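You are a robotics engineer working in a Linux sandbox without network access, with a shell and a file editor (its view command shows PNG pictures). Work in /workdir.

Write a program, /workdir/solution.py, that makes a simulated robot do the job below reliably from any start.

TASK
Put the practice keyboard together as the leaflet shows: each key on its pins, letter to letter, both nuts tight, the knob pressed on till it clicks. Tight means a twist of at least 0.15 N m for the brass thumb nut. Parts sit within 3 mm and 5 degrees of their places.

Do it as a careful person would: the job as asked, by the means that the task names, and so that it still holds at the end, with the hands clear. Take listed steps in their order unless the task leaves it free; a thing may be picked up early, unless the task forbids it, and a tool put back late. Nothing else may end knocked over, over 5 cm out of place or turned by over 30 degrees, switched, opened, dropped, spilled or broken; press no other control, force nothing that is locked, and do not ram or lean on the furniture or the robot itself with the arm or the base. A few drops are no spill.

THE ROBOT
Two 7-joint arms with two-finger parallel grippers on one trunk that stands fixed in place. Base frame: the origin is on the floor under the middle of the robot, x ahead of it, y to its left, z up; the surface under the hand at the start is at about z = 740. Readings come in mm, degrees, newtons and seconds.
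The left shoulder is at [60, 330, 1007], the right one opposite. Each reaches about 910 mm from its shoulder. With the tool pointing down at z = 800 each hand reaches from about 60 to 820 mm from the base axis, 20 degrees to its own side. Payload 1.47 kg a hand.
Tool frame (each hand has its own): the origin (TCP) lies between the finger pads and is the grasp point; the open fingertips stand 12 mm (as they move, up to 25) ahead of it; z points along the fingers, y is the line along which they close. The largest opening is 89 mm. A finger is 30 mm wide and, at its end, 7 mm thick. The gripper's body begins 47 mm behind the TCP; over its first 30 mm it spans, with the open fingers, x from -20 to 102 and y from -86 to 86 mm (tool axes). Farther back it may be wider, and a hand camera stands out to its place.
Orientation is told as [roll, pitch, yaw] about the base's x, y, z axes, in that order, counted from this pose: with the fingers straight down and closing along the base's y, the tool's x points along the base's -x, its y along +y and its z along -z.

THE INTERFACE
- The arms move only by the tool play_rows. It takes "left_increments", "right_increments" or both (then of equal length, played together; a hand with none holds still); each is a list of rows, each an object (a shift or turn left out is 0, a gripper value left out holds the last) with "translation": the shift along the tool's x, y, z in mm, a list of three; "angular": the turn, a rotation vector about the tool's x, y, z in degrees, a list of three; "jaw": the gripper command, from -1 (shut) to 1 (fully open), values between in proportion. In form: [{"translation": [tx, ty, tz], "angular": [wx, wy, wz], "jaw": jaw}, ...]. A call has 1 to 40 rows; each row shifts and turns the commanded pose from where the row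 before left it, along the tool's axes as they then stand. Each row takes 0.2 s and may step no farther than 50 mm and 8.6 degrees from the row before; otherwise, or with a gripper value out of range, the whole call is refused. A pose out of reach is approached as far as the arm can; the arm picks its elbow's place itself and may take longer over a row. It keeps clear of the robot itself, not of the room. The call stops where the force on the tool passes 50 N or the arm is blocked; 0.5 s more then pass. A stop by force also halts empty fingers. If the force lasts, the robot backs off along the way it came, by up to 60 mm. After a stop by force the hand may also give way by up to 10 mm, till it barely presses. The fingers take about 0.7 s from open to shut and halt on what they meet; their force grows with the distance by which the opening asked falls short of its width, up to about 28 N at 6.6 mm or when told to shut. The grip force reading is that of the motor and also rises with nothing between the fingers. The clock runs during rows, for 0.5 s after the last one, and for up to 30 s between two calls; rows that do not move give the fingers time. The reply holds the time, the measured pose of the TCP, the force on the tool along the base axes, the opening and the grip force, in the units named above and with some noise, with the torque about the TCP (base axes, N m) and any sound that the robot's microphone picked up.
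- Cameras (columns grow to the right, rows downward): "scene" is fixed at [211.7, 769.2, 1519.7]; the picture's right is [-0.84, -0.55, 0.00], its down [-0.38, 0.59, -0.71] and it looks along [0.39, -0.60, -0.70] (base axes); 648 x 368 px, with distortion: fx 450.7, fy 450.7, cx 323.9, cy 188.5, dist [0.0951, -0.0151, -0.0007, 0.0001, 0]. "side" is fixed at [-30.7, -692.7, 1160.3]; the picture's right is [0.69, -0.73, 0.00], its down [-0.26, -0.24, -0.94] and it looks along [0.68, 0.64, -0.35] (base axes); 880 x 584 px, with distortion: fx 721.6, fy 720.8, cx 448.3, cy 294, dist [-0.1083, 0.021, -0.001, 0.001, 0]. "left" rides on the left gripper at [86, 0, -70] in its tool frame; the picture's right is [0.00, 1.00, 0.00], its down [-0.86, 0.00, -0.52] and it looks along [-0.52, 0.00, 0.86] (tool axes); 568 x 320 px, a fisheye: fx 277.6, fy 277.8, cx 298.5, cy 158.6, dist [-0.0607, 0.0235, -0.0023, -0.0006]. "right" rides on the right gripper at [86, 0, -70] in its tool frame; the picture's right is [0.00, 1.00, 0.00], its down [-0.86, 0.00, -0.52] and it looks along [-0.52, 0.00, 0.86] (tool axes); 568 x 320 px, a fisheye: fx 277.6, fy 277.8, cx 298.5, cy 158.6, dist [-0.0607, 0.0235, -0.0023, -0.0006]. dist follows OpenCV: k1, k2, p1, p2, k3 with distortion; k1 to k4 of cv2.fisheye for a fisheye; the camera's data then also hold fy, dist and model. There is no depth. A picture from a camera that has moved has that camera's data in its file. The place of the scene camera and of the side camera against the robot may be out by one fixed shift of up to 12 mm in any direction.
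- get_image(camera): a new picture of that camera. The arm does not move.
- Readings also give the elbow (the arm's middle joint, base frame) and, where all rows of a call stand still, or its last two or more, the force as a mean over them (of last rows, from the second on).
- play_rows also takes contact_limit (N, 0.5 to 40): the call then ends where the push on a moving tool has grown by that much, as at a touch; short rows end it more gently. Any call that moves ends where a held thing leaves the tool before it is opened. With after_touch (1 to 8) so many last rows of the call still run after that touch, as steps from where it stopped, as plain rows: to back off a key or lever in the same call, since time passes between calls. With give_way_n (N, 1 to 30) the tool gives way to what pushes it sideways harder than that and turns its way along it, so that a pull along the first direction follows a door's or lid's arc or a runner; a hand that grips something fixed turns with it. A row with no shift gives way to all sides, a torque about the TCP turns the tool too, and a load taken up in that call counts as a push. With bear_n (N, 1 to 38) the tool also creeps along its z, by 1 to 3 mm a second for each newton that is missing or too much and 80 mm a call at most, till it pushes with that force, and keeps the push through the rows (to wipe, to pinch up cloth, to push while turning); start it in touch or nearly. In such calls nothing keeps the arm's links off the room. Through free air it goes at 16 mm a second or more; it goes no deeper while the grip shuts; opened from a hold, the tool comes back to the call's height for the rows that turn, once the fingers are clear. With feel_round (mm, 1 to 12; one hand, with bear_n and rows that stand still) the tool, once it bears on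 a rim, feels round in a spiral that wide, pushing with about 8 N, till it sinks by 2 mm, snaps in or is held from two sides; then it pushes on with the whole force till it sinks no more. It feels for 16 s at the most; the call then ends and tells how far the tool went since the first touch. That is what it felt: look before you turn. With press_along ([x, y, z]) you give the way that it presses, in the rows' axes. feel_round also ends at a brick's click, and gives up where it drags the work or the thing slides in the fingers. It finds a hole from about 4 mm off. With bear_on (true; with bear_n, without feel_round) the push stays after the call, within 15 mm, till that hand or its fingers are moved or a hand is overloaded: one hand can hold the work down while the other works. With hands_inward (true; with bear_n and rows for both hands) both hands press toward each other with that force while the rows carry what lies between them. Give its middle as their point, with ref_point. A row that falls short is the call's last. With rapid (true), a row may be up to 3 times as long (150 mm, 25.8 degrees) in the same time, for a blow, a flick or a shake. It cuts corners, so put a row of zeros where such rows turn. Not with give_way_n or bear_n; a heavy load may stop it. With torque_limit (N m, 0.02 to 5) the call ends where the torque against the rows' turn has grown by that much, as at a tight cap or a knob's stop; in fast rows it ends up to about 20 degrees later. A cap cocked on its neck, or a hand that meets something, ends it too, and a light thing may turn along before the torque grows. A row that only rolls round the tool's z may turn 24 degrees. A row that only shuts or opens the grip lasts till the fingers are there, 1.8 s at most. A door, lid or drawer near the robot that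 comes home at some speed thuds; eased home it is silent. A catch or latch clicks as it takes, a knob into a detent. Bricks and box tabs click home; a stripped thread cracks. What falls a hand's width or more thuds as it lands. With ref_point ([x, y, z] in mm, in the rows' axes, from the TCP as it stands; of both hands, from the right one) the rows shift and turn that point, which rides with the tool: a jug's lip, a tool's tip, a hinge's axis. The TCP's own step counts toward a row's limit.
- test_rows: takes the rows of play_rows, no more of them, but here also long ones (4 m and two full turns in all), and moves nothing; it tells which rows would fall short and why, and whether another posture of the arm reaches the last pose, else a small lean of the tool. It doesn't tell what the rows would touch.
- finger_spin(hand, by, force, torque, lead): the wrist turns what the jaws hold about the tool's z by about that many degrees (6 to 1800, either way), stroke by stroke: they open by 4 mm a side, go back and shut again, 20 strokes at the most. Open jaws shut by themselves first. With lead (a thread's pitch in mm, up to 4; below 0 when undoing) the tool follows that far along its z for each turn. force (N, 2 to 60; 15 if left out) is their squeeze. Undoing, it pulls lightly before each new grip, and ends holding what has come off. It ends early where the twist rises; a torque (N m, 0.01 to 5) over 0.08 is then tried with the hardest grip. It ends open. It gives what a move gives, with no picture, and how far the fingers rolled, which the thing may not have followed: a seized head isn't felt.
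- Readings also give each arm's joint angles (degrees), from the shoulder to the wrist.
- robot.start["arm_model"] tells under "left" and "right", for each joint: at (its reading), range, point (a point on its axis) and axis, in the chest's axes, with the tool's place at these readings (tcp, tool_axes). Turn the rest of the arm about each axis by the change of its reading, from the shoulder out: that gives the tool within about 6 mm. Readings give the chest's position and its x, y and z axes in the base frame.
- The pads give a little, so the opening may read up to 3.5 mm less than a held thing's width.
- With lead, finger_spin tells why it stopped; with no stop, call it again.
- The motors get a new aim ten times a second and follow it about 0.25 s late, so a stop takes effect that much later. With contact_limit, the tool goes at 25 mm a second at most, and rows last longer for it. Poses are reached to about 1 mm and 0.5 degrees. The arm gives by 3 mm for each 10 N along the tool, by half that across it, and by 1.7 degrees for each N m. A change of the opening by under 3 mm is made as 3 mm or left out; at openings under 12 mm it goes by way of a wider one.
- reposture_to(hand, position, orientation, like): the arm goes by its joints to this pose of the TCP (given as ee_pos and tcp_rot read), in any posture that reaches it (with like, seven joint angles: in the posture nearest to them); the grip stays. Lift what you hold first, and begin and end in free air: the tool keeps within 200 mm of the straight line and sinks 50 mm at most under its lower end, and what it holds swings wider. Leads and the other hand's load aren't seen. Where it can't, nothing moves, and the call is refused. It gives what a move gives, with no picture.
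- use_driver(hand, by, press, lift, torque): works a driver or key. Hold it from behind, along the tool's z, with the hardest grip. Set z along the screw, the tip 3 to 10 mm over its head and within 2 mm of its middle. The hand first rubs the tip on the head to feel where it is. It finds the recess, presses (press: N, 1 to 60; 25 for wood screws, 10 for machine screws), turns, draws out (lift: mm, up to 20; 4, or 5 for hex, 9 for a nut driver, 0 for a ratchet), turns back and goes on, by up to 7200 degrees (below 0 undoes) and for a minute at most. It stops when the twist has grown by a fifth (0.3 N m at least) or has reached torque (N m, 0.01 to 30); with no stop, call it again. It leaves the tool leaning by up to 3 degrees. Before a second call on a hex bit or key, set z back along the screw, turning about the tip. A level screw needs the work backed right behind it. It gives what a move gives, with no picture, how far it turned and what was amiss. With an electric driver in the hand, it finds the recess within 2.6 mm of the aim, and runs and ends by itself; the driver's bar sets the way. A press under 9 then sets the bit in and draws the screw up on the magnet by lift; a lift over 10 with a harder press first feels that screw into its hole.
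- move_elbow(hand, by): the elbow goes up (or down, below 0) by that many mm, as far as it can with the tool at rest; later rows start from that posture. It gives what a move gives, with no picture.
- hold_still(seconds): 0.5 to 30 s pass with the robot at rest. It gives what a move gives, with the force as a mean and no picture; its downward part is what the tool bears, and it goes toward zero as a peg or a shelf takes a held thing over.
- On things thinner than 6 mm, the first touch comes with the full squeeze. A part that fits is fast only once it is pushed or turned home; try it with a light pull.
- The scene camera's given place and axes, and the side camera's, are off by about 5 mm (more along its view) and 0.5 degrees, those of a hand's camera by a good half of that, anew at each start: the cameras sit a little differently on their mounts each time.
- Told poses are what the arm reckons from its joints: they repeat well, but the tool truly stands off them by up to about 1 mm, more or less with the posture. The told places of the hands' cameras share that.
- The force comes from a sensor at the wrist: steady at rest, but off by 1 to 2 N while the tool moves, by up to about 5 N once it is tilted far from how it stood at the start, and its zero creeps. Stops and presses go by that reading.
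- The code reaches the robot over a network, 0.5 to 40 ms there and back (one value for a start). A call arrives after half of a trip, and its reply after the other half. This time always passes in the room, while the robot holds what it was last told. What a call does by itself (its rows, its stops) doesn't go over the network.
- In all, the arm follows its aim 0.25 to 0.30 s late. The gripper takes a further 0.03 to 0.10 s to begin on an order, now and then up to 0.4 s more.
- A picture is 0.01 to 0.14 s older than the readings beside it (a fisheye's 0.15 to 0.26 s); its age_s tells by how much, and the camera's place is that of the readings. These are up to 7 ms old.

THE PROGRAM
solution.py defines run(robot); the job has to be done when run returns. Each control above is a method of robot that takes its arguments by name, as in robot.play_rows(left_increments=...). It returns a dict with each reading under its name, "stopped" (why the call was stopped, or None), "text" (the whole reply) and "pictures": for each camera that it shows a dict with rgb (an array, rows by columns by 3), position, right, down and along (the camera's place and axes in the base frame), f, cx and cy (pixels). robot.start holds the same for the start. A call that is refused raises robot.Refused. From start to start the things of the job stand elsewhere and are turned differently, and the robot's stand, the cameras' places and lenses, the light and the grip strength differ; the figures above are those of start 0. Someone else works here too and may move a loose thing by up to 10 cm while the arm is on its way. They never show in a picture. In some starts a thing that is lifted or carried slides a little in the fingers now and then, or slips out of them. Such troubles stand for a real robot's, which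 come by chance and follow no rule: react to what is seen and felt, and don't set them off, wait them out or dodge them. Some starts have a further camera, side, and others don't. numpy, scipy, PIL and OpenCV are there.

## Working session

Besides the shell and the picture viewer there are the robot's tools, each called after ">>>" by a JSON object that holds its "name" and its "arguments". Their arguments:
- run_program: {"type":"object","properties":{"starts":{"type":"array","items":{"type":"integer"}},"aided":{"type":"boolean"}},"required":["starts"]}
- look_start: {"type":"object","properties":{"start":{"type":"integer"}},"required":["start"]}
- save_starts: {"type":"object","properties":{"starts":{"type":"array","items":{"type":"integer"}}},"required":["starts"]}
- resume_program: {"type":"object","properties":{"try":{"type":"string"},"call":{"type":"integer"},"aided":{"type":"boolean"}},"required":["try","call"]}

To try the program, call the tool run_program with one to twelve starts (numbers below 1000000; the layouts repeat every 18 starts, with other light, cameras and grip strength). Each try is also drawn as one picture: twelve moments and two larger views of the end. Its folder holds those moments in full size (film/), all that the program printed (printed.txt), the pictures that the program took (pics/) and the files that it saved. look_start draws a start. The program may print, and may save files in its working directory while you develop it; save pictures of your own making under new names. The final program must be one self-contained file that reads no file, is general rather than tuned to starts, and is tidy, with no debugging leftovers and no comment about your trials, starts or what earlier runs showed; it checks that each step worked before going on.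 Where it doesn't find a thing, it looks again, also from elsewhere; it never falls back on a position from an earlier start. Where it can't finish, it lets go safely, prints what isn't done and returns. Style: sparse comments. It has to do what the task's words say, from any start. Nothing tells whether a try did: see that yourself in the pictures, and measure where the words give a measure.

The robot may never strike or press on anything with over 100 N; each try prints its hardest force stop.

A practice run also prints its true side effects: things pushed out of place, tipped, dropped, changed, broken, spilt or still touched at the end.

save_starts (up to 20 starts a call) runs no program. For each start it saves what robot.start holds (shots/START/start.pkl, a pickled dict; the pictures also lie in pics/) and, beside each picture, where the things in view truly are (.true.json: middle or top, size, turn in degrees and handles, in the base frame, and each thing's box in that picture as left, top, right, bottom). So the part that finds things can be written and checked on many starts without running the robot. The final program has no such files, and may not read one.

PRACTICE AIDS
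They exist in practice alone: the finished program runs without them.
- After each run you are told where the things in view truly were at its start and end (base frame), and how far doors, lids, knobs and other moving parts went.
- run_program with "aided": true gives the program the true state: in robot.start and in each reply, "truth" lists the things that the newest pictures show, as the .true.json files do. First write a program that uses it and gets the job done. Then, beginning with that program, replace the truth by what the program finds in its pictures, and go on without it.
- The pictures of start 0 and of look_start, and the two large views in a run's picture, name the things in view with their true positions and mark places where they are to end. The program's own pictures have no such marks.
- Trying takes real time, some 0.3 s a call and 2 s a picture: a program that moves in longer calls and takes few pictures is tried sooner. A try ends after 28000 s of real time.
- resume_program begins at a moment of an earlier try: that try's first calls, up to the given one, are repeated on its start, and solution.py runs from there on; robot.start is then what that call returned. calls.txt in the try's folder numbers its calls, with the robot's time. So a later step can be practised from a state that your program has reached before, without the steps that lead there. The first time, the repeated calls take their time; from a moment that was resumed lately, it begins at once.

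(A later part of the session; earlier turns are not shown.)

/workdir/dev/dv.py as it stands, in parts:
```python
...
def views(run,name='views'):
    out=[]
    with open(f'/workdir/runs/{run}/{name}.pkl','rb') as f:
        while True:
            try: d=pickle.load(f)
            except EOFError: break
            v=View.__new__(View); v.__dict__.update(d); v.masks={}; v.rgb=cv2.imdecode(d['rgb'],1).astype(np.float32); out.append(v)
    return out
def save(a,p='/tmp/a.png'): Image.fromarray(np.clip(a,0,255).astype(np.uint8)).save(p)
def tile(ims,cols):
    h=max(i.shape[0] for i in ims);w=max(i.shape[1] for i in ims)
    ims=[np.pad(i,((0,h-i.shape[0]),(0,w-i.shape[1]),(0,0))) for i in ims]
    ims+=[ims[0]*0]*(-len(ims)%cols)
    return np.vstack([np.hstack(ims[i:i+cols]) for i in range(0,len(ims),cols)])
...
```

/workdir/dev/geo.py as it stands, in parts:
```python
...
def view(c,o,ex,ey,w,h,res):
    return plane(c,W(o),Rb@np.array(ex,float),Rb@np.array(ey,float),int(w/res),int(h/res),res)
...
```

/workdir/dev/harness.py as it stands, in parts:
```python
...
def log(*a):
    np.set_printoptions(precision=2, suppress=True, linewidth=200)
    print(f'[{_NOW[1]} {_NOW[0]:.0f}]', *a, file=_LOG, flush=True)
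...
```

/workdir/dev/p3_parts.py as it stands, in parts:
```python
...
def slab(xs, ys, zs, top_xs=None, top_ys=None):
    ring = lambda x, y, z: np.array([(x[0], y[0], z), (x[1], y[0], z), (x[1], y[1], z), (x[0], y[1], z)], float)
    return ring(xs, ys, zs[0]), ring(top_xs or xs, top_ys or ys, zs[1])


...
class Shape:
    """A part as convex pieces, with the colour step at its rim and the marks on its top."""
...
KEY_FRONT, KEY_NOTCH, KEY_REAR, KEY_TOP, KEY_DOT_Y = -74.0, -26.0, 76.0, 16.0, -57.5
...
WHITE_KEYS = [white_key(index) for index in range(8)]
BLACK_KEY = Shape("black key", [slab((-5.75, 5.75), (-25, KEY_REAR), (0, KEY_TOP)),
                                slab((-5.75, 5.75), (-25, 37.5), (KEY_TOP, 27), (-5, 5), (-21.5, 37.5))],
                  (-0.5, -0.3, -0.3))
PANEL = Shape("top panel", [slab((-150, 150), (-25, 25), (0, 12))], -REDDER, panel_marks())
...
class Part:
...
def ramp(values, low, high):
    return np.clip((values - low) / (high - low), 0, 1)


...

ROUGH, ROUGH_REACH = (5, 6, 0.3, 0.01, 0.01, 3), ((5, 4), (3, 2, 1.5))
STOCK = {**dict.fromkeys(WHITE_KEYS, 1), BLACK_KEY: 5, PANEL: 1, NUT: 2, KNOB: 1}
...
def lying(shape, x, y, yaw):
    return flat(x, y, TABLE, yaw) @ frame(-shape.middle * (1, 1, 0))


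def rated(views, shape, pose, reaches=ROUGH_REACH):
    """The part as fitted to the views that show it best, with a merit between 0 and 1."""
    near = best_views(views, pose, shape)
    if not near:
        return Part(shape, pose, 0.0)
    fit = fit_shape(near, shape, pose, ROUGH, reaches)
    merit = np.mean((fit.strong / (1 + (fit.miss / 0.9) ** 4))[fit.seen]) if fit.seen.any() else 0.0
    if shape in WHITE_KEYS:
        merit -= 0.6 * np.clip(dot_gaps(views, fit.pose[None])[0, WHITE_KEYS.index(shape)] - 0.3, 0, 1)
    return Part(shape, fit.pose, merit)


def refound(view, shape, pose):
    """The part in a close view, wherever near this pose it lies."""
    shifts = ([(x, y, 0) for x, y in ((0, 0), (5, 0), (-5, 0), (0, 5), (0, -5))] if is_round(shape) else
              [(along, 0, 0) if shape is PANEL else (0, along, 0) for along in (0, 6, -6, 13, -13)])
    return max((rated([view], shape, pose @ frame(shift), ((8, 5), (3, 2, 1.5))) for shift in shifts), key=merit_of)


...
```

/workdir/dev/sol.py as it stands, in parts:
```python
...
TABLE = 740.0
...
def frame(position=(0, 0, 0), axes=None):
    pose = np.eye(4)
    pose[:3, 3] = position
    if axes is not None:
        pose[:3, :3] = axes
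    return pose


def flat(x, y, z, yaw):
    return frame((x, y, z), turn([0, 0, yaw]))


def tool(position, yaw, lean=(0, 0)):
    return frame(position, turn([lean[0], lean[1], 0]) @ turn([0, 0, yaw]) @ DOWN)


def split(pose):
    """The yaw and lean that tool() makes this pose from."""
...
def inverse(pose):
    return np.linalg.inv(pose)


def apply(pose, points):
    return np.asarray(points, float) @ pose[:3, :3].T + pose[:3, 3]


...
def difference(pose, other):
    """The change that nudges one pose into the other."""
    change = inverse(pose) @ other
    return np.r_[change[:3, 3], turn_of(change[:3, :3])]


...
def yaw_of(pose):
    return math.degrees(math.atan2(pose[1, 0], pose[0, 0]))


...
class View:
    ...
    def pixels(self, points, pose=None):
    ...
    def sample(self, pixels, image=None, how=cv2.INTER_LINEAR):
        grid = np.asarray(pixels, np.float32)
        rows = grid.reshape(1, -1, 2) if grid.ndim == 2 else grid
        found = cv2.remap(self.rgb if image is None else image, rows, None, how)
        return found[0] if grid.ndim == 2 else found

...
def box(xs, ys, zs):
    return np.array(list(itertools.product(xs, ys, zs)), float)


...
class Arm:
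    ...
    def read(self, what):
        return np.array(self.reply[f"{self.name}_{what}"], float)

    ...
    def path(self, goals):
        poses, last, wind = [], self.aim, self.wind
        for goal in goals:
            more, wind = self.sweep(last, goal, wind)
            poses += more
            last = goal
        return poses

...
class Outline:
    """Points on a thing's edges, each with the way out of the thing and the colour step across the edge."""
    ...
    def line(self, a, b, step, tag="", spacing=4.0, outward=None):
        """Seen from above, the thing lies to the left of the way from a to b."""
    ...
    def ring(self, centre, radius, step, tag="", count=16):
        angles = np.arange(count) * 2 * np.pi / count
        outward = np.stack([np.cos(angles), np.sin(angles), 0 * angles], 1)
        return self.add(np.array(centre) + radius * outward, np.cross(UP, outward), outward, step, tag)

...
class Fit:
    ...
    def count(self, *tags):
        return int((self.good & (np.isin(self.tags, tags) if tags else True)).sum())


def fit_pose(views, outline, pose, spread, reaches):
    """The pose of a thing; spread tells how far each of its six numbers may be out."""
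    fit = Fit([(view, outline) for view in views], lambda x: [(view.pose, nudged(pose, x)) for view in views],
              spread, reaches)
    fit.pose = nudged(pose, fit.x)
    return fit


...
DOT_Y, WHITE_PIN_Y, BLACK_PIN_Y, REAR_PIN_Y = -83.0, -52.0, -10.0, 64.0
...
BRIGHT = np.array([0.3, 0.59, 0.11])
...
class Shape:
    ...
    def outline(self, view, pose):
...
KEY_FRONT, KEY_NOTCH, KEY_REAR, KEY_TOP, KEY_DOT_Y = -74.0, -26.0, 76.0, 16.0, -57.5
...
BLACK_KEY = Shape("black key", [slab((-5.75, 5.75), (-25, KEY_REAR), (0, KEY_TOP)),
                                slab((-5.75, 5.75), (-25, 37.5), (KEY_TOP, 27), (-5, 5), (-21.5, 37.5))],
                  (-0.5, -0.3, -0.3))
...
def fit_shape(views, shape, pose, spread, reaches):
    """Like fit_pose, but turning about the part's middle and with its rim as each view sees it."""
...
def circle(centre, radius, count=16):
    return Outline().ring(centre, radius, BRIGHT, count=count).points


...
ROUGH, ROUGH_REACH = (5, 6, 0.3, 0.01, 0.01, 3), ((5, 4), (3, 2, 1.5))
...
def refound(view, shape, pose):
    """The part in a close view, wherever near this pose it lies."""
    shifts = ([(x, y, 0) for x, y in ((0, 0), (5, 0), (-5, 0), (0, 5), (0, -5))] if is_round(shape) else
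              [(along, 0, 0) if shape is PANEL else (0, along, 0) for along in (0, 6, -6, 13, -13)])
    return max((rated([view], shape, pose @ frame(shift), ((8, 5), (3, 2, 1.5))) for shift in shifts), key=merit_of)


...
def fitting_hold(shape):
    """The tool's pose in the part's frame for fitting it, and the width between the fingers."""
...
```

View /tmp/a.png

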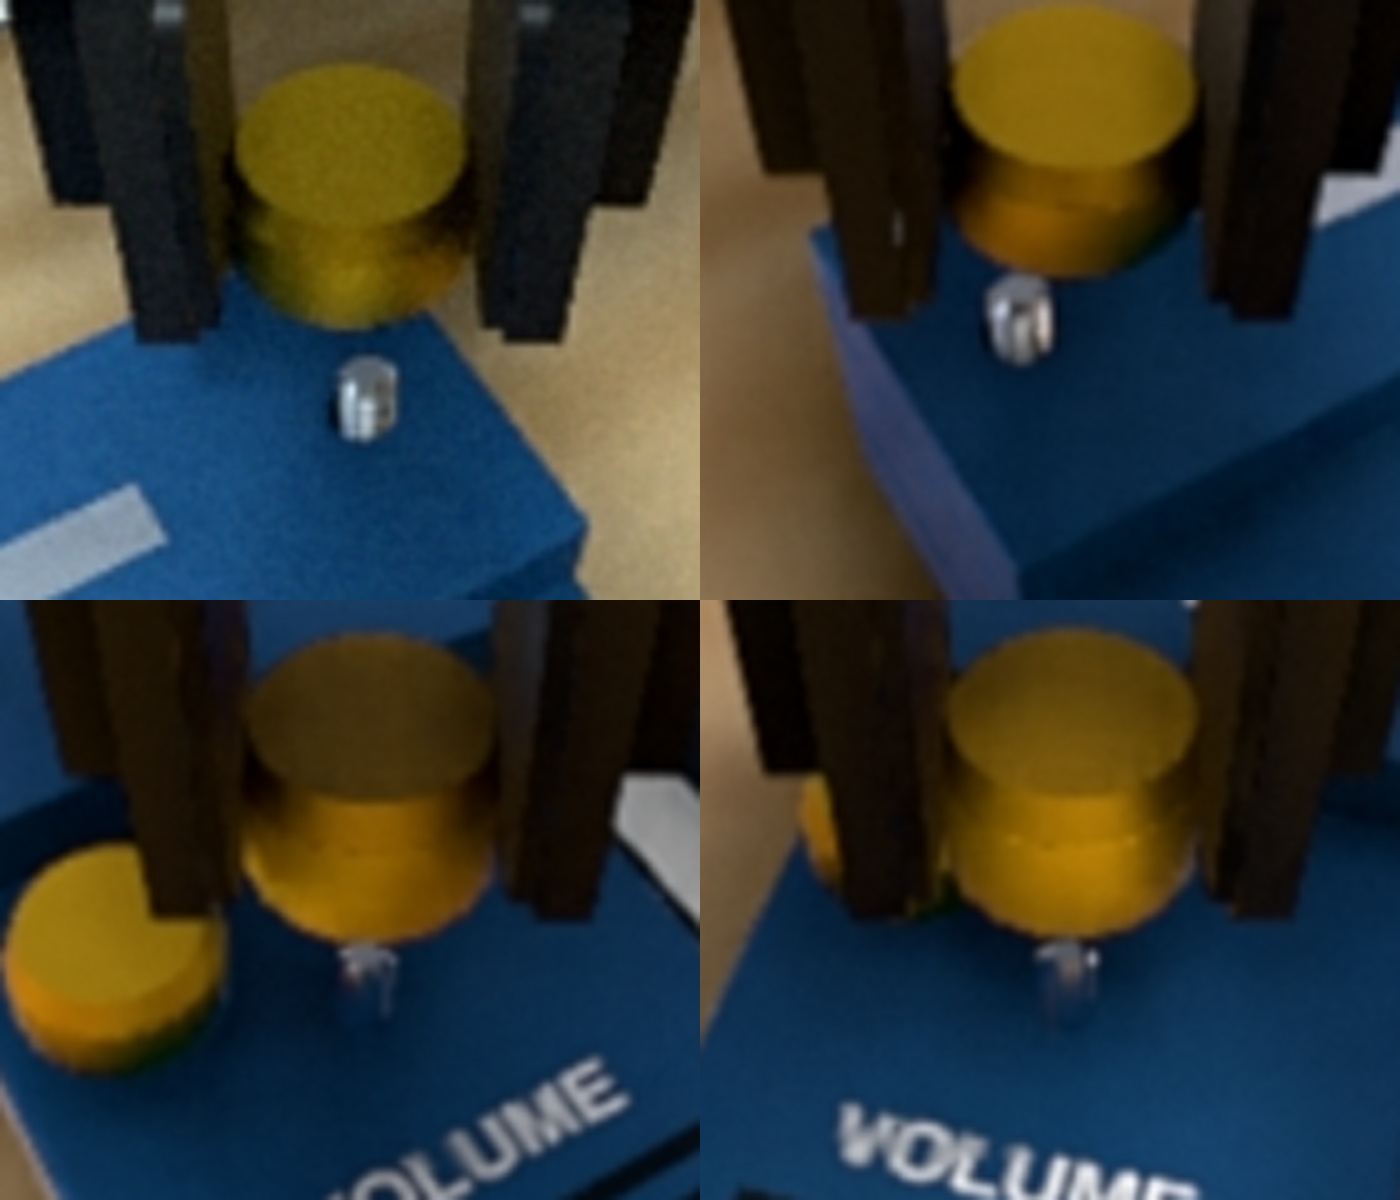

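```bash
cd /workdir/runs/011_start2; sed -n '1,/plan top panel/p' log.txt | grep -v "view\|checkpoint" | cut -c1-170 | sed 's/np.float64//g; s/array//g'
```

```text
[11 24] cal [ 1.76  1.2   2.15 -0.51  0.35  0.16 -3.25  4.48 -0.06 -0.12] [574.37 139.18 739.94] -90.03 0.96
[39 61] cal [-1.46  1.07 -2.15 -0.56  0.15 -0.4   0.64  2.1  -0.02  0.38] [573.81 138.65 739.98] -89.46 0.99
[51 75] parts 12 low C[854. 507.]0.98 F[ 849. -179.]0.98 knob[665. 531.]0.97 high C[381. 227.]0.96 B[723. 417.]0.95 A[353.  64.]0.94 G[401. 386.]0.93 E[536. 496.]0.92 bla
[51 75] plan black key [ 575.43 -103.76  753.31] right 14 27.5
[54 99] take black key ((0.84), ([ 0.96, -0.39, -0.45, -0.  , -0.  ,  0.1 ]))
[57 103] gripped 0.0 12.2 [ 0.33 -0.5  -0.31 -0.2  -0.1  -0.11]
[61 113] held [-0.29  0.07 -0.34  0.01 -0.09  0.62] 44 0.69 dot 0 12.2
[61 113] base [ 0.39 -0.72 -0.16 -0.    0.    0.03] 124 67 0 0.99 [0.04 0.03 0.02]
[66 118] down 9.0 (0, -0.6, 0) [-0.71 -0.39 -8.96  0.   -0.1   0.27] [ 3.2  0.4 -0.7]
[72 124] down 12.7 (0, -1.4, 0) [ -0.61  -0.38 -11.06   0.    -0.2    0.07] [ 4.4 -0.6 -0.1]
[78 130] down 0.0 (0.7, -0.7, 0) [-0.19  0.12 -0.86  0.1   0.    0.07] [ 0.1 -0.1  0.8]
[83 134] base [ 0.13 -0.84 -0.23 -0.    0.   -0.41] 125 70 0 0.98 [0.05 0.03 0.02]
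[83 134] seated black [0.26 0.3  0.34]
[83 134] plan black key [ 432.37 -258.46  753.23] right 16 27.5
[86 140] take black key ((0.7), ([ 1.49, -0.45, -0.24, -0.  , -0.  , -0.33]))
[89 144] gripped 0.0 11.5 [ 0.38  0.05 -2.18  0.2   0.2   0.2 ]
[93 151] held [-0.76  0.32 -0.35  0.02  2.23  0.22] 43 0.9 dot 0 11.5
[93 151] base [-0.04  0.08 -0.28  0.    0.    0.01] 125 70 0 0.99 [0.04 0.03 0.02]
[98 157] down 0.0 (0, -0.6, 0) [0.19 0.16 0.11 0.2  0.   0.18] [ 1.7 -0.4  1.2]
[103 162] base [ 0.1   0.05 -0.33 -0.    0.   -0.02] 127 70 0 0.98 [0.04 0.03 0.02]
[103 162] seated black [0.27 0.3  0.31]
[103 162] plan black key [575.96 378.79 753.28] left 28 27.5
[107 170] take black key ((0.6), ([-0.43,  0.23, -0.37, -0.  , -0.  , -0.07]))
[110 174] gripped 0.0 12.2 [ 0.14  1.4   0.64 -0.1  -0.   -0.33]
[114 179] held [ 0.76 -0.01 -0.13  0.06 -0.02  0.23] 35 0.71 dot 0 12.2
[114 179] base [-1.16  1.01  0.1   0.    0.   -0.54] 126 70 0 0.98 [0.04 0.03 0.02]
[119 185] down 0.0 (0, -0.6, 0) [-0.31  0.48  0.19 -0.    0.   -0.19] [ 1.9 -0.6  0.5]
[124 189] base [-0.1   0.06  0.05 -0.    0.    0.  ] 126 70 0 0.97 [0.05 0.03 0.02]
[124 189] seated black [0.21 0.22 0.23]
[124 189] plan black key [550.33 574.88 753.04] left 31 27.5
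[128 202] take black key ((0.56), ([-0.53, -1.05, -0.45, -0.  ,  0.  , -0.32]))
[131 206] gripped 0.0 11.5 [ 0.44  0.79 -0.88  0.    0.1   0.1 ]
[136 221] held [-0.25  0.06 -0.15  0.1   0.05 -0.27] 37 0.82 dot 0 11.5
[136 221] base [ 0.32 -0.76 -0.13  0.    0.   -0.03] 127 70 0 1.0 [0.04 0.03 0.02]
[139 225] down 11.0 (0, -0.6, 0) [ -0.67  -0.51 -10.39  -0.    -0.3   -0.11] [ 2.   0.2 -0.4]
[145 230] down 10.6 (0, -1.4, 0) [-1.16  0.99 -9.89  0.   -0.4   0.19] [ 5.  -2.1 -1.2]
[151 236] down 1.8 (0.7, -0.7, 0) [-0.29  0.19 -1.69 -0.1  -0.3   0.19] [1.8 0.8 0. ]
[156 240] base [-0.05 -0.42  0.01 -0.    0.   -0.07] 124 70 0 0.96 [0.04 0.03 0.02]
[156 240] seated black [0.18 0.2  0.21]
[156 240] plan black key [ 735.28 -267.41  752.97] left 1025 27.5
[156 240] fetch black key right 29 [ 0.   25.   27.63] (89.99999999999999, ([ 0., -0.])) [ 578. -120.  740.] -30
[161 255] take black key ((0.66), ([-1.64, -1.67, -0.51, -0.  , -0.  ,  0.34]))
[164 260] gripped 0.0 12.2 [-1.5   0.8  -2.61  0.2   0.2  -0.1 ]
[167 266] laid 0.0 12.2
[169 268] plan black key [590.75 -97.92 753.5 ] left 39 27.5
[173 282] take black key ((0.6), ([ 0.4 ,  2.19,  0.23,  0.  , -0.  , -0.02]))
[176 285] gripped 0.0 12.2 [-0.85 -0.5   0.46  0.1   0.    0.08]
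[180 291] held [ 0.45 -0.13 -0.28 -0.11  1.23 -0.21] 37 0.77 dot 0 12.2
[180 291] base [-0.83  1.49  1.18  0.    0.    0.12] 128 70 0 1.0 [0.05 0.03 0.02]
[182 295] down 0.0 (0, -0.6, 0) [-0.85  0.42 -0.43 -0.   -0.1  -0.06] [ 0.1 -0.2  1.4]
[187 299] base [ 0.11 -0.02  0.9   0.    0.   -0.01] 128 70 0 0.98 [0.06 0.03 0.02]
[187 299] seated black [0.24 0.25 0.26]
[187 299] plan low C [853.96 506.92 748.08] left 1033 38.5
[187 299] fetch low C left 60 [  0.   -69.    30.79] (-89.99999999999999, ([16.,  0.])) [458. 336. 740.] -60
[190 307] take low C ((0.88), ([-1.17,  0.16,  0.4 , -0.  ,  0.  ,  0.02]))
[193 310] gripped 0.0 22.4 [ 0.09 -0.54 -0.51  0.29 -0.1  -0.31]
[196 318] laid 2.187576711341649 22.4
[198 319] plan low C [458.87 336.5  748.  ] left 9 38.5
[201 327] take low C ((0.96), ([ 0.63,  0.21,  0.3 , -0.  ,  0.  , -0.56]))
[204 330] gripped 0.0 22.4 [-0.36 -0.02 -0.27  0.   -0.3   0.04]
[208 335] held [-0.24 -0.54  0.86 -0.07 -0.51 -0.08] 56 0.78 dot 21 22.4
[208 335] base [-0.   -1.08  0.35  0.    0.   -0.  ] 127 70 0 0.97 [0.07 0.05 0.02]
[213 341] down 0.0 (0, -0.6, 0) [-0.29 -0.24 -1.19 -0.4   0.05 -0.02] [ 0.4 -0.5 -0.1]
[218 345] base [ 0.34  0.25  0.11  0.    0.   -0.03] 126 70 0 0.98 [0.07 0.05 0.02]
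[218 345] seated low C [ 0.52 -0.37  0.5  -0.33 -0.   -0.  ] 122 0.83 dot 24
[218 345] plan D [ 606.53 -228.11  748.26] right 41 38.5
[222 354] take D ((0.96), ([-0.04,  1.04,  0.11, -0.  , -0.  ,  0.12]))
[225 358] missed 0.0 0.0
[227 360] TROUBLE the fingers missed the D [ 649.8 -221.8  789. ]
[234 371] parts 2 F[ 849. -179.]0.98 knob[665. 531.]0.97 high C[381. 227.]0.96 B[723. 417.]0.95 A[353.  64.]0.94 G[401. 386.]0.93 E[536. 496.]0.92 nut[ 766. -120.]0.83 nu
[234 371] plan D [ 677.48 -242.78  748.22] right 22 38.5
[237 384] take D ((0.96), ([-0.52,  0.36,  0.04, -0.  , -0.  , -0.12]))
[240 389] gripped 0.0 22.4 [ 0.17 -0.43  0.29  0.   -0.    0.11]
[244 398] held [-0.27  0.09  0.67  0.01 -0.3   0.67] 88 0.82 dot 20 22.4
[244 398] base [ 0.8  -0.14 -0.32  0.    0.    0.51] 143 70 0 0.96 [0.05 0.04 0.02]
[249 403] down 9.2 (0, -0.6, 0) [ 0.83  0.6  -8.87  0.1  -0.05 -0.05] [ 0.2 -0.4  1.3]
[255 409] down 8.8 (0, -1.4, 0) [-0.17  0.4  -8.76 -0.6   0.15 -0.05] [0.1 0.  0.7]
[261 414] down 0.0 (0.7, -0.7, 0) [-0.05 -0.8   0.24 -0.5   0.25 -0.05] [-0.2 -0.1  0.5]
[266 418] base [ 0.11 -0.02 -0.31  0.    0.    0.  ] 145 70 0 0.93 [0.06 0.05 0.02]
[266 418] seated D [-0.24  0.15 -0.75  0.5  -0.07  0.32] 139 0.94 dot 16
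[266 418] plan E [536.18 495.64 748.25] right 1011 38.5
[266 418] fetch E left 31 [ 4.7  -4.   27.67] (-89.99999999999999, ([ 0., -0.])) [434. -24. 740.] -150
[270 430] take E ((0.96), ([ 0.01, -0.46,  0.65, -0.  , -0.  ,  0.02]))
[273 434] gripped 0.0 13.1 [ 1.09  0.12 -0.64 -0.    0.2   0.09]
[276 442] laid 4.098676956054419 13.1
[278 444] plan E [434.5  -24.87 748.  ] left 22 38.5
[281 451] take E ((0.89), ([-1.51,  2.91,  0.74,  0.  , -0.  , -0.02]))
[284 455] gripped 0.0 22.7 [-0.8   1.88 -0.93 -0.3   0.   -0.02]
[289 468] held [-0.56 -0.28  0.97 -0.06 -0.03 -0.48] 85 0.89 dot 23 22.7
[289 468] base [-1.07  1.03  1.27 -0.    0.   -0.52] 162 70 0 0.95 [0.05 0.04 0.02]
[294 474] down 0.0 (0, -0.6, 0) [-0.27  0.37  0.86 -0.2  -0.09 -0.27] [0.6 0.  0.3]
[299 478] base [-0.05 -0.03  1.21  0.   -0.    0.03] 170 70 0 0.94 [0.04 0.04 0.02]
[299 478] seated E [ 0.08  0.03  0.8   0.3  -0.22 -0.25] 141 0.96 dot 22
[299 478] plan F [ 849.12 -179.06  748.17] left 1014 38.5
[299 478] fetch F right 41 [ -0.   -51.    30.79] (89.99999999999999, ([16., -0.])) [626. -72. 740.] -90
[303 487] take F ((0.98), ([ 0.4 , -0.9 , -0.07, -0.  ,  0.  , -0.01]))
[306 491] gripped 0.0 22.4 [-0.46  0.64 -0.29 -0.2  -0.1  -0.01]
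[309 497] laid 3.003052312879162 22.4
[311 499] plan F [627. -72. 748.] right 8 38.5
[314 502] take F ((0.92), ([-1.04,  1.51,  0.09, -0.  ,  0.  ,  0.19]))
[317 505] gripped 0.0 22.4 [-0.89  0.9  -0.38 -0.3  -0.1   0.19]
[321 511] held [-0.12  0.11  0.11 -0.02  0.02  0.66] 61 0.7 dot 16 22.4
[321 511] base [ 0.92 -1.64 -0.02  0.    0.    0.52] 181 70 0 0.93 [0.04 0.04 0.02]
[326 518] down 0.0 (0, -0.6, 0) [ 0.07  0.32  0.81 -0.5   0.09  0.28] [ 0.9 -0.1  0.1]
[331 522] base [ 0.13  0.01 -0.21  0.    0.   -0.02] 189 70 0 0.93 [0.04 0.04 0.02]
[331 522] seated F [ 0.66 -0.58  0.68 -0.4   0.02 -0.12] 120 0.82 dot 24
[331 522] plan G [400.6  385.93 747.92] right 1011 38.5
[331 522] fetch G left 28 [-1.68 -4.   27.65] (-89.99999999999999, ([ 0., -0.])) [434. -48. 740.] -150
[335 534] take G ((0.97), ([ 0.6 , -0.66,  0.61, -0.  , -0.  ,  0.04]))
[338 538] gripped 0.0 12.5 [ 0.79  0.44 -0.32 -0.   -0.3   0.05]
[341 546] laid 3.9294570605327404 12.5
[343 548] plan G [434.5  -48.87 748.  ] left 21 38.5
[346 555] take G ((0.92), ([ 0.56,  0.88,  0.75,  0.  ,  0.  , -0.21]))
[349 559] gripped 0.0 22.4 [ 0.57 -0.48  0.98  0.   -0.1   0.09]
[354 572] held [-0.99  0.01  0.78  0.02  0.01 -0.17] 79 0.86 dot 22 22.4
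[354 572] base [-1.06  1.32  0.96 -0.    0.   -0.53] 208 70 0 0.95 [0.04 0.04 0.02]
[359 577] down 8.5 (0, -0.6, 0) [-0.32  0.31 -9.15 -0.   -0.01  0.  ] [0.5 0.1 1. ]
[365 583] down 4.4 (0, -1.4, 0) [-1.21 -0.19 -4.05 -0.1  -0.01 -0.1 ] [ 3.8  0.3 -0.2]
[368 586] down 0.9 (0.7, -0.7, 0) [-0.61  0.01 -1.15  0.2   0.09 -0.1 ] [ 2.3 -0.3  0.1]
[373 590] base [-0.08  0.16  1.09 -0.   -0.    0.03] 220 70 0 0.95 [0.04 0.04 0.02]
[373 590] seated G [ 0.13 -0.47  1.56 -0.   -0.06  0.57] 124 0.84 dot 24
[373 590] plan A [352.76  64.34 748.62] left 19 38.5
[376 599] take A ((0.96), ([-0.7 , -0.22,  0.4 ,  0.  , -0.  , -0.21]))
[379 603] gripped 0.0 22.4 [-0.34  0.01 -2.44 -0.1  -0.1   0.24]
[384 615] held [-1.03 -0.32  0.72 -0.04  0.38 -0.2 ] 86 0.85 dot 24 22.4
[384 615] base [-0.02 -0.12  1.16 -0.    0.   -0.02] 236 70 0 0.96 [0.04 0.04 0.02]
[389 621] down 0.0 (0, -0.6, 0) [-0.39  0.22  0.78 -0.1   0.01 -0.06] [0.3 0.2 0.5]
[394 625] base [ 0.19  0.3   1.14 -0.    0.    0.01] 245 70 0 0.96 [0.04 0.04 0.02]
[394 625] seated A [ 0.71 -0.26  1.36  0.15 -0.04 -0.17] 130 0.88 dot 22
[394 625] plan B [723.32 416.97 747.95] left 44 38.5
[398 638] take B ((0.9), ([-0.84,  1.53,  0.83,  0.  , -0.  ,  0.15]))
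[401 641] gripped 0.0 22.4 [-0.08  0.   -1.29 -0.1   0.3   0.21]
[406 656] held [ 0.12 -0.51  0.83 -0.01 -0.31 -0.03] 55 0.58 dot 14 22.4
[406 656] base [-0.06  0.11  1.27 -0.    0.   -0.01] 260 70 0 0.96 [0.04 0.04 0.02]
[411 664] down 0.0 (0, -0.6, 0) [-0.19  0.56 -0.28  0.   -0.05  0.02] [0.9 0.2 0.5]
[416 668] base [ 0.18 -0.28  1.19 -0.    0.    0.01] 265 70 0 0.95 [0.05 0.04 0.02]
[416 668] seated B [-0.14  0.02  0.54  0.49  0.02 -0.21] 138 0.94 dot 16
[416 668] plan high C [381.21 227.12 748.16] left 12 38.5
[419 673] take high C ((0.96), ([-0.03,  0.86,  0.21, -0.  , -0.  , -0.06]))
[422 677] gripped 0.0 22.7 [-0.53  0.38 -1.2  -0.2  -0.2  -0.1 ]
[426 684] held [ 0.22 -0.23  1.15 -0.02 -0.59 -0.53] 60 0.81 dot 21 22.4
[426 684] base [-0.16  0.17  1.25 -0.    0.   -0.02] 283 53 0 0.96 [0.05 0.04 0.02]
[431 690] down 0.0 (0, -0.6, 0) [ 0.31 -0.5  -0.07 -0.1  -0.1  -0.05] [0.2 0.3 1.4]
[436 694] base [-0.01 -0.18  1.08 -0.    0.    0.01] 287 70 0 0.96 [0.05 0.04 0.02]
[436 694] seated high C [ 0.02  0.46  0.44  0.37 -0.06 -0.46] 140 0.95 dot 24
[436 694] plan top panel [719.25 195.13 744.98] left 61 58
```

```bash
cd /workdir/dev; cat > /tmp/z.py <<'E'
import sys; sys.path.insert(0,'/workdir/dev')
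from dv import *
import gzip
def draw(v,shape,pose,S=4,half=(45,95)):
    fit=fit_shape([v],shape,pose,ROUGH,((8,5),(3,2,1.5)))
    o=shape.outline(v,fit.pose); px=v.pixels(apply(fit.pose,o.points))
    f2=fit_shape([v],shape,fit.pose,ROUGH,((1.5,),))
    c=px.mean(0).astype(int); x0,y0=max(0,c[0]-half[0]),max(0,c[1]-half[1])
    a=cv2.resize(v.rgb[y0:y0+2*half[1],x0:x0+2*half[0]],None,fx=S,fy=S,interpolation=cv2.INTER_CUBIC)
    a=255*(np.clip(a,0,255)/255)**0.6
    a=np.ascontiguousarray(a)
    for p,g in zip(px,f2.good): cv2.circle(a,tuple(np.round((p-(x0,y0)+.5)*S).astype(int)),1,(0,255,0) if g else (255,0,0),-1)
    return a[::-1,::-1]
ims=[]
for run,idx in (('011_start3',(16,19)),('011_start2',(16,19,22,25))):
    V=views(run)
    for i in idx:
        v=V[i]
        hold,_=fitting_hold(BLACK_KEY)
        pose=v.tool@frame((0,0,60))@inverse(hold); pose=flat(*pose[:2,3],TABLE,yaw_of(pose))
        p=refound(v,BLACK_KEY,pose); print(run,i,p.merit)
        ims.append(draw(v,BLACK_KEY,p.pose,5,(28,90)))
save(tile(ims,6))
E
python3 /tmp/z.py
```

```text
011_start3 16 0.6981118607263419
011_start3 19 0.5803965434573425
011_start2 16 0.8306421584982849
011_start2 19 0.692379006106162
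011_start2 22 0.5736322348922395
011_start2 25 0.512905719934769
```

View /tmp/a.png

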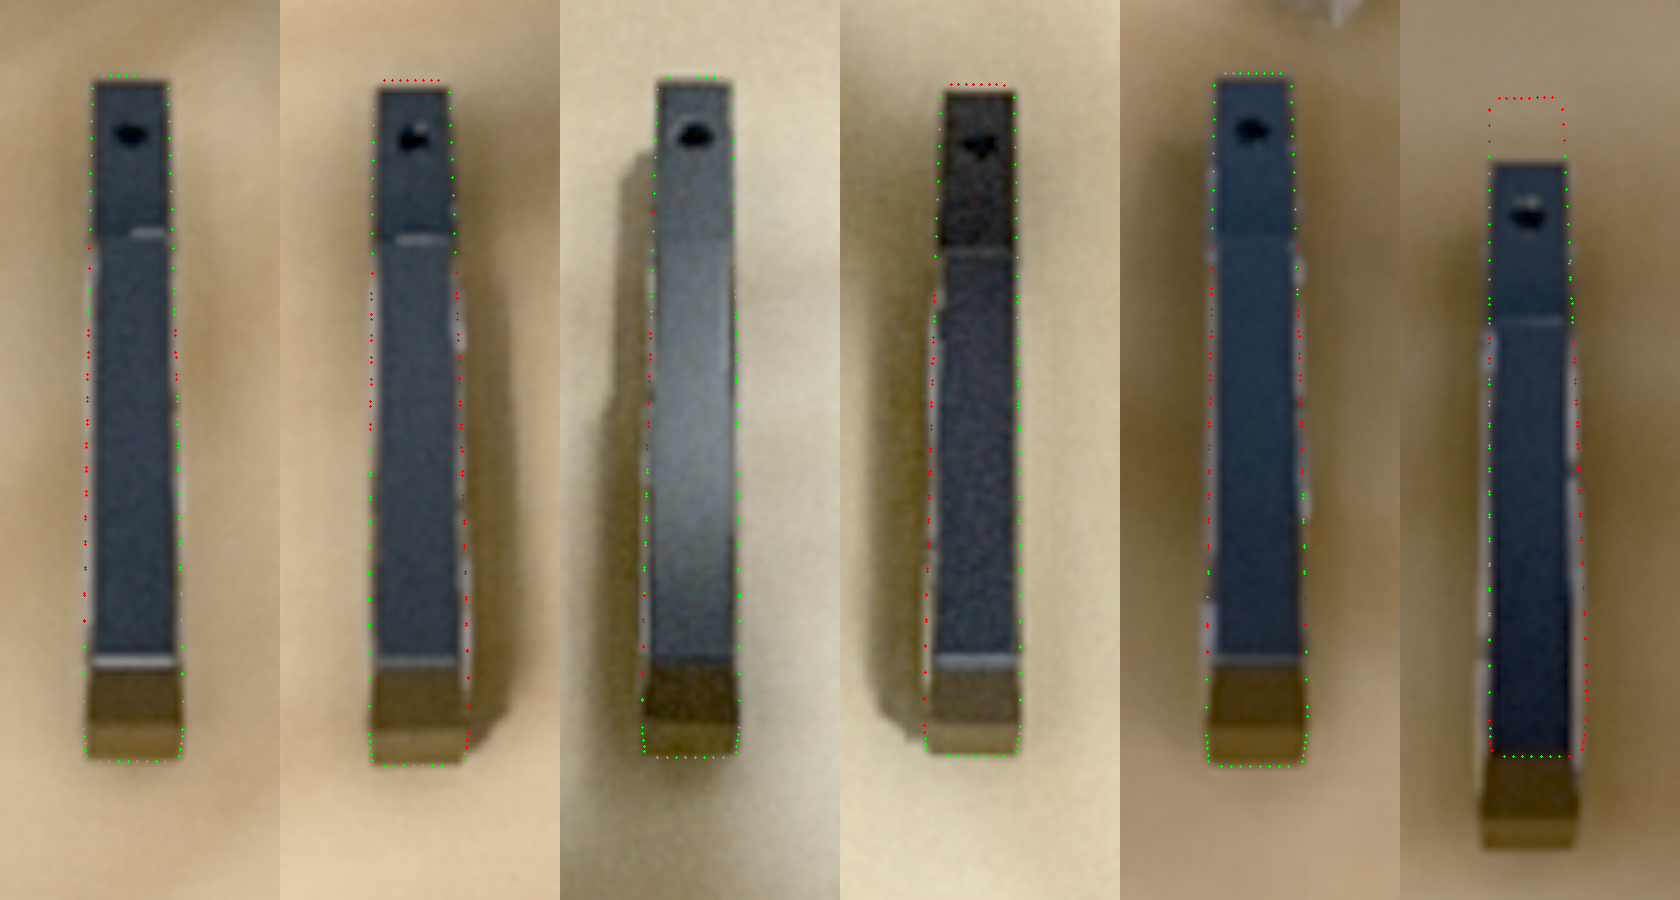

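```bash
cd /workdir/dev; cat > /tmp/z.py <<'E'
import sys,re; sys.path.insert(0,'/workdir/dev')
from dv import *
def hole(view,pose):
    pts=apply(pose,[(0,REAR_PIN_Y+dy,KEY_TOP) for dy in (-8,-6.5,-1.5,0,1.5,6.5,8)])
    l=view.sample(view.pixels(pts))@BRIGHT+8
    return 1-l[2:5].min()/min(l[:2].mean(),l[5:].mean()), l.round()
hold,_=fitting_hold(BLACK_KEY)
for run in sorted(os.listdir('/workdir/runs')):
    try: L=open(f'/workdir/runs/{run}/log.txt').read().split('\n'); V=views(run)
    except Exception as e: continue
    for a,b in zip(L,L[1:]):
        if 'take black' in b and ' view ' in a:
            v=V[int(a.split()[3])]
            if not hasattr(v,'tool'): continue
            pose=v.tool@frame((0,0,60))@inverse(hold); pose=flat(*pose[:2,3],TABLE,yaw_of(pose))
            p=refound(v,BLACK_KEY,pose)
            q=refound(v,BLACK_KEY,p.pose@flat(0,51,0,180))
            base=flat(*p.pose[:2,3],TABLE,yaw_of(p.pose))
            ys=[]
            for o in (Outline().ring((0,64,16),2.5,-BRIGHT,'h',12),Outline().line((-4,-25,0),(4,-25,0),-BRIGHT,'',1),Outline().line((4,76,16),(-4,76,16),-BRIGHT,'',1),Outline().line((4,-21.5,27),(-4,-21.5,27),BRIGHT,'',1)):
                f=fit_pose([v],o,base,(.5,3,.001,.001,.001,.001),(3,2,1.5)); ys.append(f.x[1] if f.count()>3 else np.nan)
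            print(run,a.split()[3:],round(p.merit,2),round(hole(v,p.pose)[0],2),'flip',round(q.merit,2),round(hole(v,q.pose)[0],2),np.array(ys),hole(v,p.pose)[1])
E
python3 /tmp/z.py
```

```text
007_start0 ['17', 'right'] 0.64 0.58 flip 0.66 -0.04 [-0.71 -0.02 -1.44  0.97] [25. 26. 10.  9. 17. 23. 20.]
007_start0 ['22', 'left'] 0.7 0.66 flip 0.68 0.16 [-0.37  0.13 -0.83   nan] [29. 28. 13. 10. 12. 32. 31.]
007_start0 ['27', 'right'] 0.71 0.69 flip 0.7 0.13 [-0.54 -0.07 -1.2   1.34] [28. 28. 12.  8. 10. 29. 26.]
007_start0 ['32', 'left'] 0.78 0.77 flip 0.69 -1.23 [-0.66 -0.01 -0.77   nan] [43. 45. 13.  9. 21. 40. 37.]
007_start0 ['37', 'left'] 0.86 0.89 flip 0.78 -4.14 [-0.68  0.04 -0.94   nan] [99. 97.  9. 10. 43. 81. 80.]
008_start0 ['17', 'right'] 0.75 0.6 flip 0.73 -0.08 [-0.2  -0.06 -1.24  1.23] [27. 24. 12. 10. 24. 23. 25.]
008_start0 ['20', 'right'] 0.7 0.65 flip 0.7 0.1 [-0.86 -0.   -1.2   1.22] [26. 26.  8.  9. 15. 24. 24.]
008_start0 ['23', 'right'] 0.64 0.74 flip 0.68 -0.09 [-1.2  -0.03 -1.62  1.12] [33. 35.  8. 10. 27. 32. 33.]
008_start0 ['26', 'left'] 0.72 0.72 flip 0.69 0.26 [-0.41 -0.03 -0.84  0.96] [35. 33. 15.  8. 12. 29. 30.]
008_start0 ['29', 'left'] 0.84 0.9 flip 0.76 -0.46 [-0.45  0.01 -0.84   nan] [101.  97.  18.   8.  26.  86.  82.]
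011_start2 ['16', 'right'] 0.83 0.82 flip 0.77 -0.38 [-0.63  0.04 -0.87   nan] [52. 49.  8.  9. 13. 45. 45.]
011_start2 ['19', 'right'] 0.69 -0.68 flip 0.71 -0.01 [  nan -0.05   nan   nan] [ 15.  10.  22.  22.  23.  96. 148.]
011_start2 ['22', 'left'] 0.57 0.68 flip 0.58 -0.01 [-0.16 -0.02 -1.33  1.62] [26. 26. 12.  8. 10. 27. 27.]
011_start2 ['25', 'left'] 0.51 -1.59 flip 0.57 -0.12 [  nan -0.01   nan   nan] [26. 24. 65. 86. 87. 96. 98.]
011_start2 ['28', 'right'] 0.64 0.76 flip 0.65 0.02 [-0.56 -0.03 -0.95  1.28] [37. 36. 12.  9. 12. 36. 37.]
011_start2 ['29', 'left'] 0.6 0.75 flip 0.61 0.16 [ 0.79 -0.07  0.3   0.76] [35. 35. 18.  9. 10. 37. 37.]
011_start3 ['16', 'right'] 0.7 0.7 flip 0.71 0.08 [-0.71 -0.01 -1.3   0.67] [29. 31.  9.  9. 17. 29. 28.]
011_start3 ['19', 'right'] 0.58 0.69 flip 0.6 0.07 [-0.57 -0.01 -1.47  1.25] [28. 29.  9.  9. 18. 31. 30.]
011_start3 ['23', 'right'] 0.62 0.02 flip 0.65 0.67 [  nan -0.25   nan  1.17] [54. 52. 51. 50. 46. 47. 46.]
011_start3 ['27', 'right'] 0.78 -0.0 flip 0.64 0.54 [  nan -0.01  0.32  1.6 ] [30. 30. 33. 32. 30. 32. 31.]
```

```bash
cd /workdir/dev; cat t_find.py; cat t_plan.py | head -60
```

```text
from dv import *
import time,pickle
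BASES=pickle.load(open('/workdir/dev/bases.pkl','rb'))
def nm(n): return n.replace(' piano key','').replace('note ','').replace('brass thumb ','').replace(' key','').lower()
def survey(r):
    V=views(r)
    if r[:3]=='006': return [V[i] for i in (4,5,6,7,12,13,14,15)]
    if r[:3] in('007','008'): return [V[i] for i in (4,5,6,7,8,13,14,15,16)]
    return views(r,'survey')
def check(parts,start,verbose=False):
    T=truth(start); out=[]; used=set()
    for t in T:
        c=[(np.linalg.norm(p.centre[:2]-t['centre'][:2]),i) for i,p in enumerate(parts) if nm(p.shape.name)==nm(t['name'])]
        if not c or min(c)[0]>10: out.append(f"MISS {t['name']} {t['centre']}"); continue
        d,i=min(c); used.add(i); p=parts[i]
        e=wrap(yaw_of(p.pose)-t['yaw'])
        if p.shape is NUT: e=0
        if p.shape is PANEL: e=wrap(2*e)/2
        if verbose or d>3 or abs(e)>2 or p.merit<.68: out.append(f"{p.shape.name} d{d:.1f} a{e:.1f} m{p.merit:.2f}")
    for i,p in enumerate(parts):
        if i not in used: out.append(f"{'' if p.shape is KNOB else 'EXTRA '}{p.shape.name} {p.centre[:2].round()} m{p.merit:.2f}")
    return out
if __name__=='__main__':
    ims=[]
    for r in sys.argv[1:]:
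        V=survey(r); t=time.time(); ch=Chart(V); n=int(r.split('start')[1]); base=Part(BASE,flat(*BASES[n%18],740,-90))
        parts=find_parts(V,ch,STOCK,[base]); print(r,round(time.time()-t,1),*check(parts,n),sep=' | ')
        print('   round',[f"{rated(V,NUT,p.pose).merit:.2f}/{rated(V,KNOB,p.pose).merit:.2f}" for p in parts if is_round(p.shape)],flush=True)
        c=ch.classes; im=c[...,0,None]*[255,255,255]+c[...,1,None]*[255,0,255]+c[...,2,None]*[255,200,0]+c[...,3,None]*[0,0,255]+ch.bare[...,None]*[70,50,30]
        room=room_on(ch.bare,ch.cover,parts+[base]); im[np.abs(room)<3]=(0,255,0); im[np.abs(room-30)<1]=(0,120,0)
        ims.append(im[::-1,::-1])
    save(tile(ims,2))
from dv import *
from ov import shape_of
from t_find import BASES
import time
class R: pass
def seats_for(shape,base,k=0):
    if shape in WHITE_KEYS: return [base@frame((LOW_C_X+PITCH*WHITE_KEYS.index(shape),0,FELT_Z))]
    if shape is BLACK_KEY: return [base@frame((SLOT_X[s],0,FELT_Z)) for s in BLACK_SLOTS]
    if shape is PANEL: return twins(shape,base@frame((-2,64,DECK_Z)))
    return [t for p in STUDS for t in twins(shape,base@frame((*p,51.5)))]
for s in map(int,sys.argv[1:]):
    r=R(); r.start=pickle.load(open(f'/workdir/shots/{s}/start.pkl','rb')); arms=[Arm(r,'left'),Arm(r,'right')]
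    bx,by=BASES[s]; base=flat(bx,by,740,-90)
    x,y=np.mgrid[:Chart.size[0],:Chart.size[1]]*2.+Chart.corner[:,None,None]
    bare=(x>bx-380)&(x<bx+380)&(y<by+680)&(y>by-530)&~((x>bx+225)&(abs(y-by)<210))&~((y<by-485)&(x>bx-130)&(x<bx+280))
    room=room_on(bare,1.0+0*x,[]); parts=[]
    for t in truth(s):
        sh=shape_of(t['name']); parts.append(Part(sh,lying(sh,*t['centre'][:2],t['yaw'])))
    order=[BLACK_KEY]+WHITE_KEYS+[PANEL,NUT]
    parts.sort(key=lambda p:order.index(p.shape)); out=[]; t0=time.time()
    while parts:
        p=parts.pop(0); rel=Relief(parts+[Part(BASE,base)],room); seats=seats_for(p.shape,base)
        g,pose,seat=plan_fitting(arms,p,seats,rel)
        if g.cost>100:
            f,spot=plan_fetching(arms,p,seats,rel)
            if f is None: out.append(f'{p.shape.name}{p.centre[:2].round()} NONE'); continue
            b=f.before; sk=wrap(split(b)[0]-split(f.after)[0])
            out.append(f"{p.shape.name[:6]}{p.centre[:2].round()} d{g.cost:.0f} f{f.cost:.0f} {f.arm.name[0]} at{b[:2,3].round()} sk{sk:.0f} ln{split(f.after)[1].round()} >{spot[:2,3].round()}")
    print(s,f'{time.time()-t0:.0f}s',*out,sep='\n   ')
```

```bash
cd /workdir/dev; python3 - <<'E'
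import re
s=open('p3_parts.py').read()
s=s.replace('''BLACK_KEY = Shape("black key", [slab((-5.75, 5.75), (-25, KEY_REAR), (0, KEY_TOP)),
                                slab((-5.75, 5.75), (-25, 37.5), (KEY_TOP, 27), (-5, 5), (-21.5, 37.5))],
                  (-0.5, -0.3, -0.3))''','''BLACK_KEY = Shape("black key", [slab((-5.75, 5.75), (-24.5, 75.6), (0, KEY_TOP)),
                                slab((-5.75, 5.75), (-24.5, 37.5), (KEY_TOP, 27), (-5, 5), (-20.5, 37.5))],
                  (-0.5, -0.3, -0.3), Outline().ring((0, REAR_PIN_Y, KEY_TOP), 2.5, -BRIGHT, "hole", 12))''')
s=s.replace('''ROUGH, ROUGH_REACH =''','''def hole_contrast(view, pose):
    """How much darker than its top a black key is where its hole should be."""
    line = box((0,), REAR_PIN_Y + np.array([-1.5, 0, 1.5, -8, -6.5, 6.5, 8]), (KEY_TOP,))
    light = view.sample(view.pixels(apply(pose, line))) @ BRIGHT + 8
    return 1 - light[:3].min() / min(light[3:5].mean(), light[5:].mean())


ROUGH, ROUGH_REACH =''')
s=s.replace('''    return Part(shape, fit.pose, merit)


def refound''','''    if shape is BLACK_KEY:
        merit += 0.25 * np.mean([ramp(hole_contrast(view, fit.pose), 0.1, 0.45) for view in near]) - 0.1
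    return Part(shape, fit.pose, merit)


def refound''')
s=s.replace('''    return max((rated([view], shape, pose @ frame(shift), ((8, 5), (3, 2, 1.5))) for shift in shifts), key=merit_of)''',
'''    poses = [pose, lying(shape, *apply(pose, shape.middle)[:2], yaw_of(pose) + 180)] if shape is BLACK_KEY else [pose]
    return max((rated([view], shape, pose @ frame(shift), ((8, 5), (3, 2, 1.5))) for pose in poses for shift in shifts), key=merit_of)''')
open('p3_parts.py','w').write(s)
E
cat > /tmp/z.py <<'E'
import sys,re; sys.path.insert(0,'/workdir/dev')
from dv import *
hold,_=fitting_hold(BLACK_KEY)
for run in sorted(os.listdir('/workdir/runs')):
    try: L=open(f'/workdir/runs/{run}/log.txt').read().split('\n'); V=views(run)
    except Exception as e: continue
    for a,b in zip(L,L[1:]):
        if 'take black' in b and ' view ' in a:
            v=V[int(a.split()[3])]
            if not hasattr(v,'tool'): continue
            pose=v.tool@frame((0,0,60))@inverse(hold); pose=flat(*pose[:2,3],TABLE,yaw_of(pose))
            p=refound(v,BLACK_KEY,pose)
            base=flat(*p.pose[:2,3],TABLE,yaw_of(p.pose))
            f=fit_pose([v],Outline().ring((0,64,16),2.5,-BRIGHT,'h',12),base,(.5,3,.001,.001,.001,.001),(3,2,1.5))
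            print(run,a.split()[3:],round(p.merit,2),round(hole_contrast(v,p.pose),2),difference(pose,p.pose),f.x[:2])
E
python3 /tmp/z.py; python3 t_find.py 006_start18 006_start20 006_start24 006_start30 008_start0 010_start1 010_start7 | grep -v round
```

```text
007_start0 ['17', 'right'] 0.87 0.59 [ 0.58  8.54 -0.38 -0.   -0.    0.17] [-0.09 -0.25]
007_start0 ['22', 'left'] 0.86 0.66 [ 0.16  6.75 -0.12 -0.   -0.    0.06] [-0.1  -0.08]
007_start0 ['27', 'right'] 0.89 0.69 [ 1.46  7.84 -0.19 -0.   -0.   -0.16] [ 0.02 -0.05]
007_start0 ['32', 'left'] 0.95 0.77 [ 0.2   8.2  -0.03  0.   -0.   -0.07] [ 0.28 -0.16]
007_start0 ['37', 'left'] 1.05 0.9 [ 0.01  8.06 -0.06 -0.   -0.    0.31] [-0.06 -0.22]
008_start0 ['17', 'right'] 0.92 0.63 [ 1.44  0.08 -0.27 -0.   -0.    0.22] [-0.1   0.28]
008_start0 ['20', 'right'] 0.9 0.66 [ 0.13 -0.76 -0.3  -0.   -0.   -0.22] [ 0.2 -0.4]
008_start0 ['23', 'right'] 0.88 0.74 [ 0.03 -1.3  -0.62 -0.   -0.   -0.16] [ 0.   -0.77]
008_start0 ['26', 'left'] 0.89 0.73 [-0.82 -0.19  0.02  0.   -0.   -0.21] [0.17 0.07]
008_start0 ['29', 'left'] 1.03 0.9 [ 0.23 -0.99  0.07 -0.    0.    0.09] [-0.28  0.06]
011_start2 ['16', 'right'] 1.0 0.81 [ 0.93 -1.01 -0.07  0.   -0.   -0.12] [ 0.12 -0.19]
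011_start2 ['19', 'right'] 0.9 0.6 [ 1.93 -0.29 -0.42 -0.   -0.   -0.36] [ 0.29 -0.16]
011_start2 ['22', 'left'] 0.79 0.67 [ 0.81  0.27 -0.3  -0.   -0.   -0.21] [-0.13  0.32]
011_start2 ['25', 'left'] 0.74 0.66 [-0.08 -0.96 -0.28 -0.    0.   -0.41] [-0.04 -0.19]
011_start2 ['28', 'right'] 0.79 0.75 [ -0.74 -14.55  -0.05   0.    -0.     0.48] [-0.24 -0.03]
011_start2 ['29', 'left'] 0.75 0.76 [-0.26  0.97  0.45  0.   -0.    0.07] [-0.16  0.84]
011_start3 ['16', 'right'] 0.92 0.71 [ 0.32 -0.61 -0.36 -0.   -0.   -0.31] [ 0.01 -0.26]
011_start3 ['19', 'right'] 0.82 0.71 [ 0.28 -1.21 -0.44 -0.    0.    0.04] [-0.06 -0.12]
011_start3 ['23', 'right'] 0.85 0.64 [  0.74  51.81  -0.38   0.     0.   179.91] [ 0.33 -0.37]
011_start3 ['27', 'right'] 0.87 0.65 [  -1.55   49.33   -0.23   -0.     -0.   -178.84] [0.11 0.06]
006_start18 | 10.3 | knob [776. 370.] m0.92
006_start20 | 9.9 | knob [665. 529.] m0.98
006_start24 | 11.1 | knob [495. 422.] m0.96
006_start30 | 8.6 | knob [730. 458.] m0.95
008_start0 | 8.6 | knob [777. 370.] m0.95
010_start1 | 13.1 | knob [350. 262.] m0.91
010_start7 | 13.4 | nut d2.0 a0.0 m0.59 | knob [718. 376.] m0.92
```

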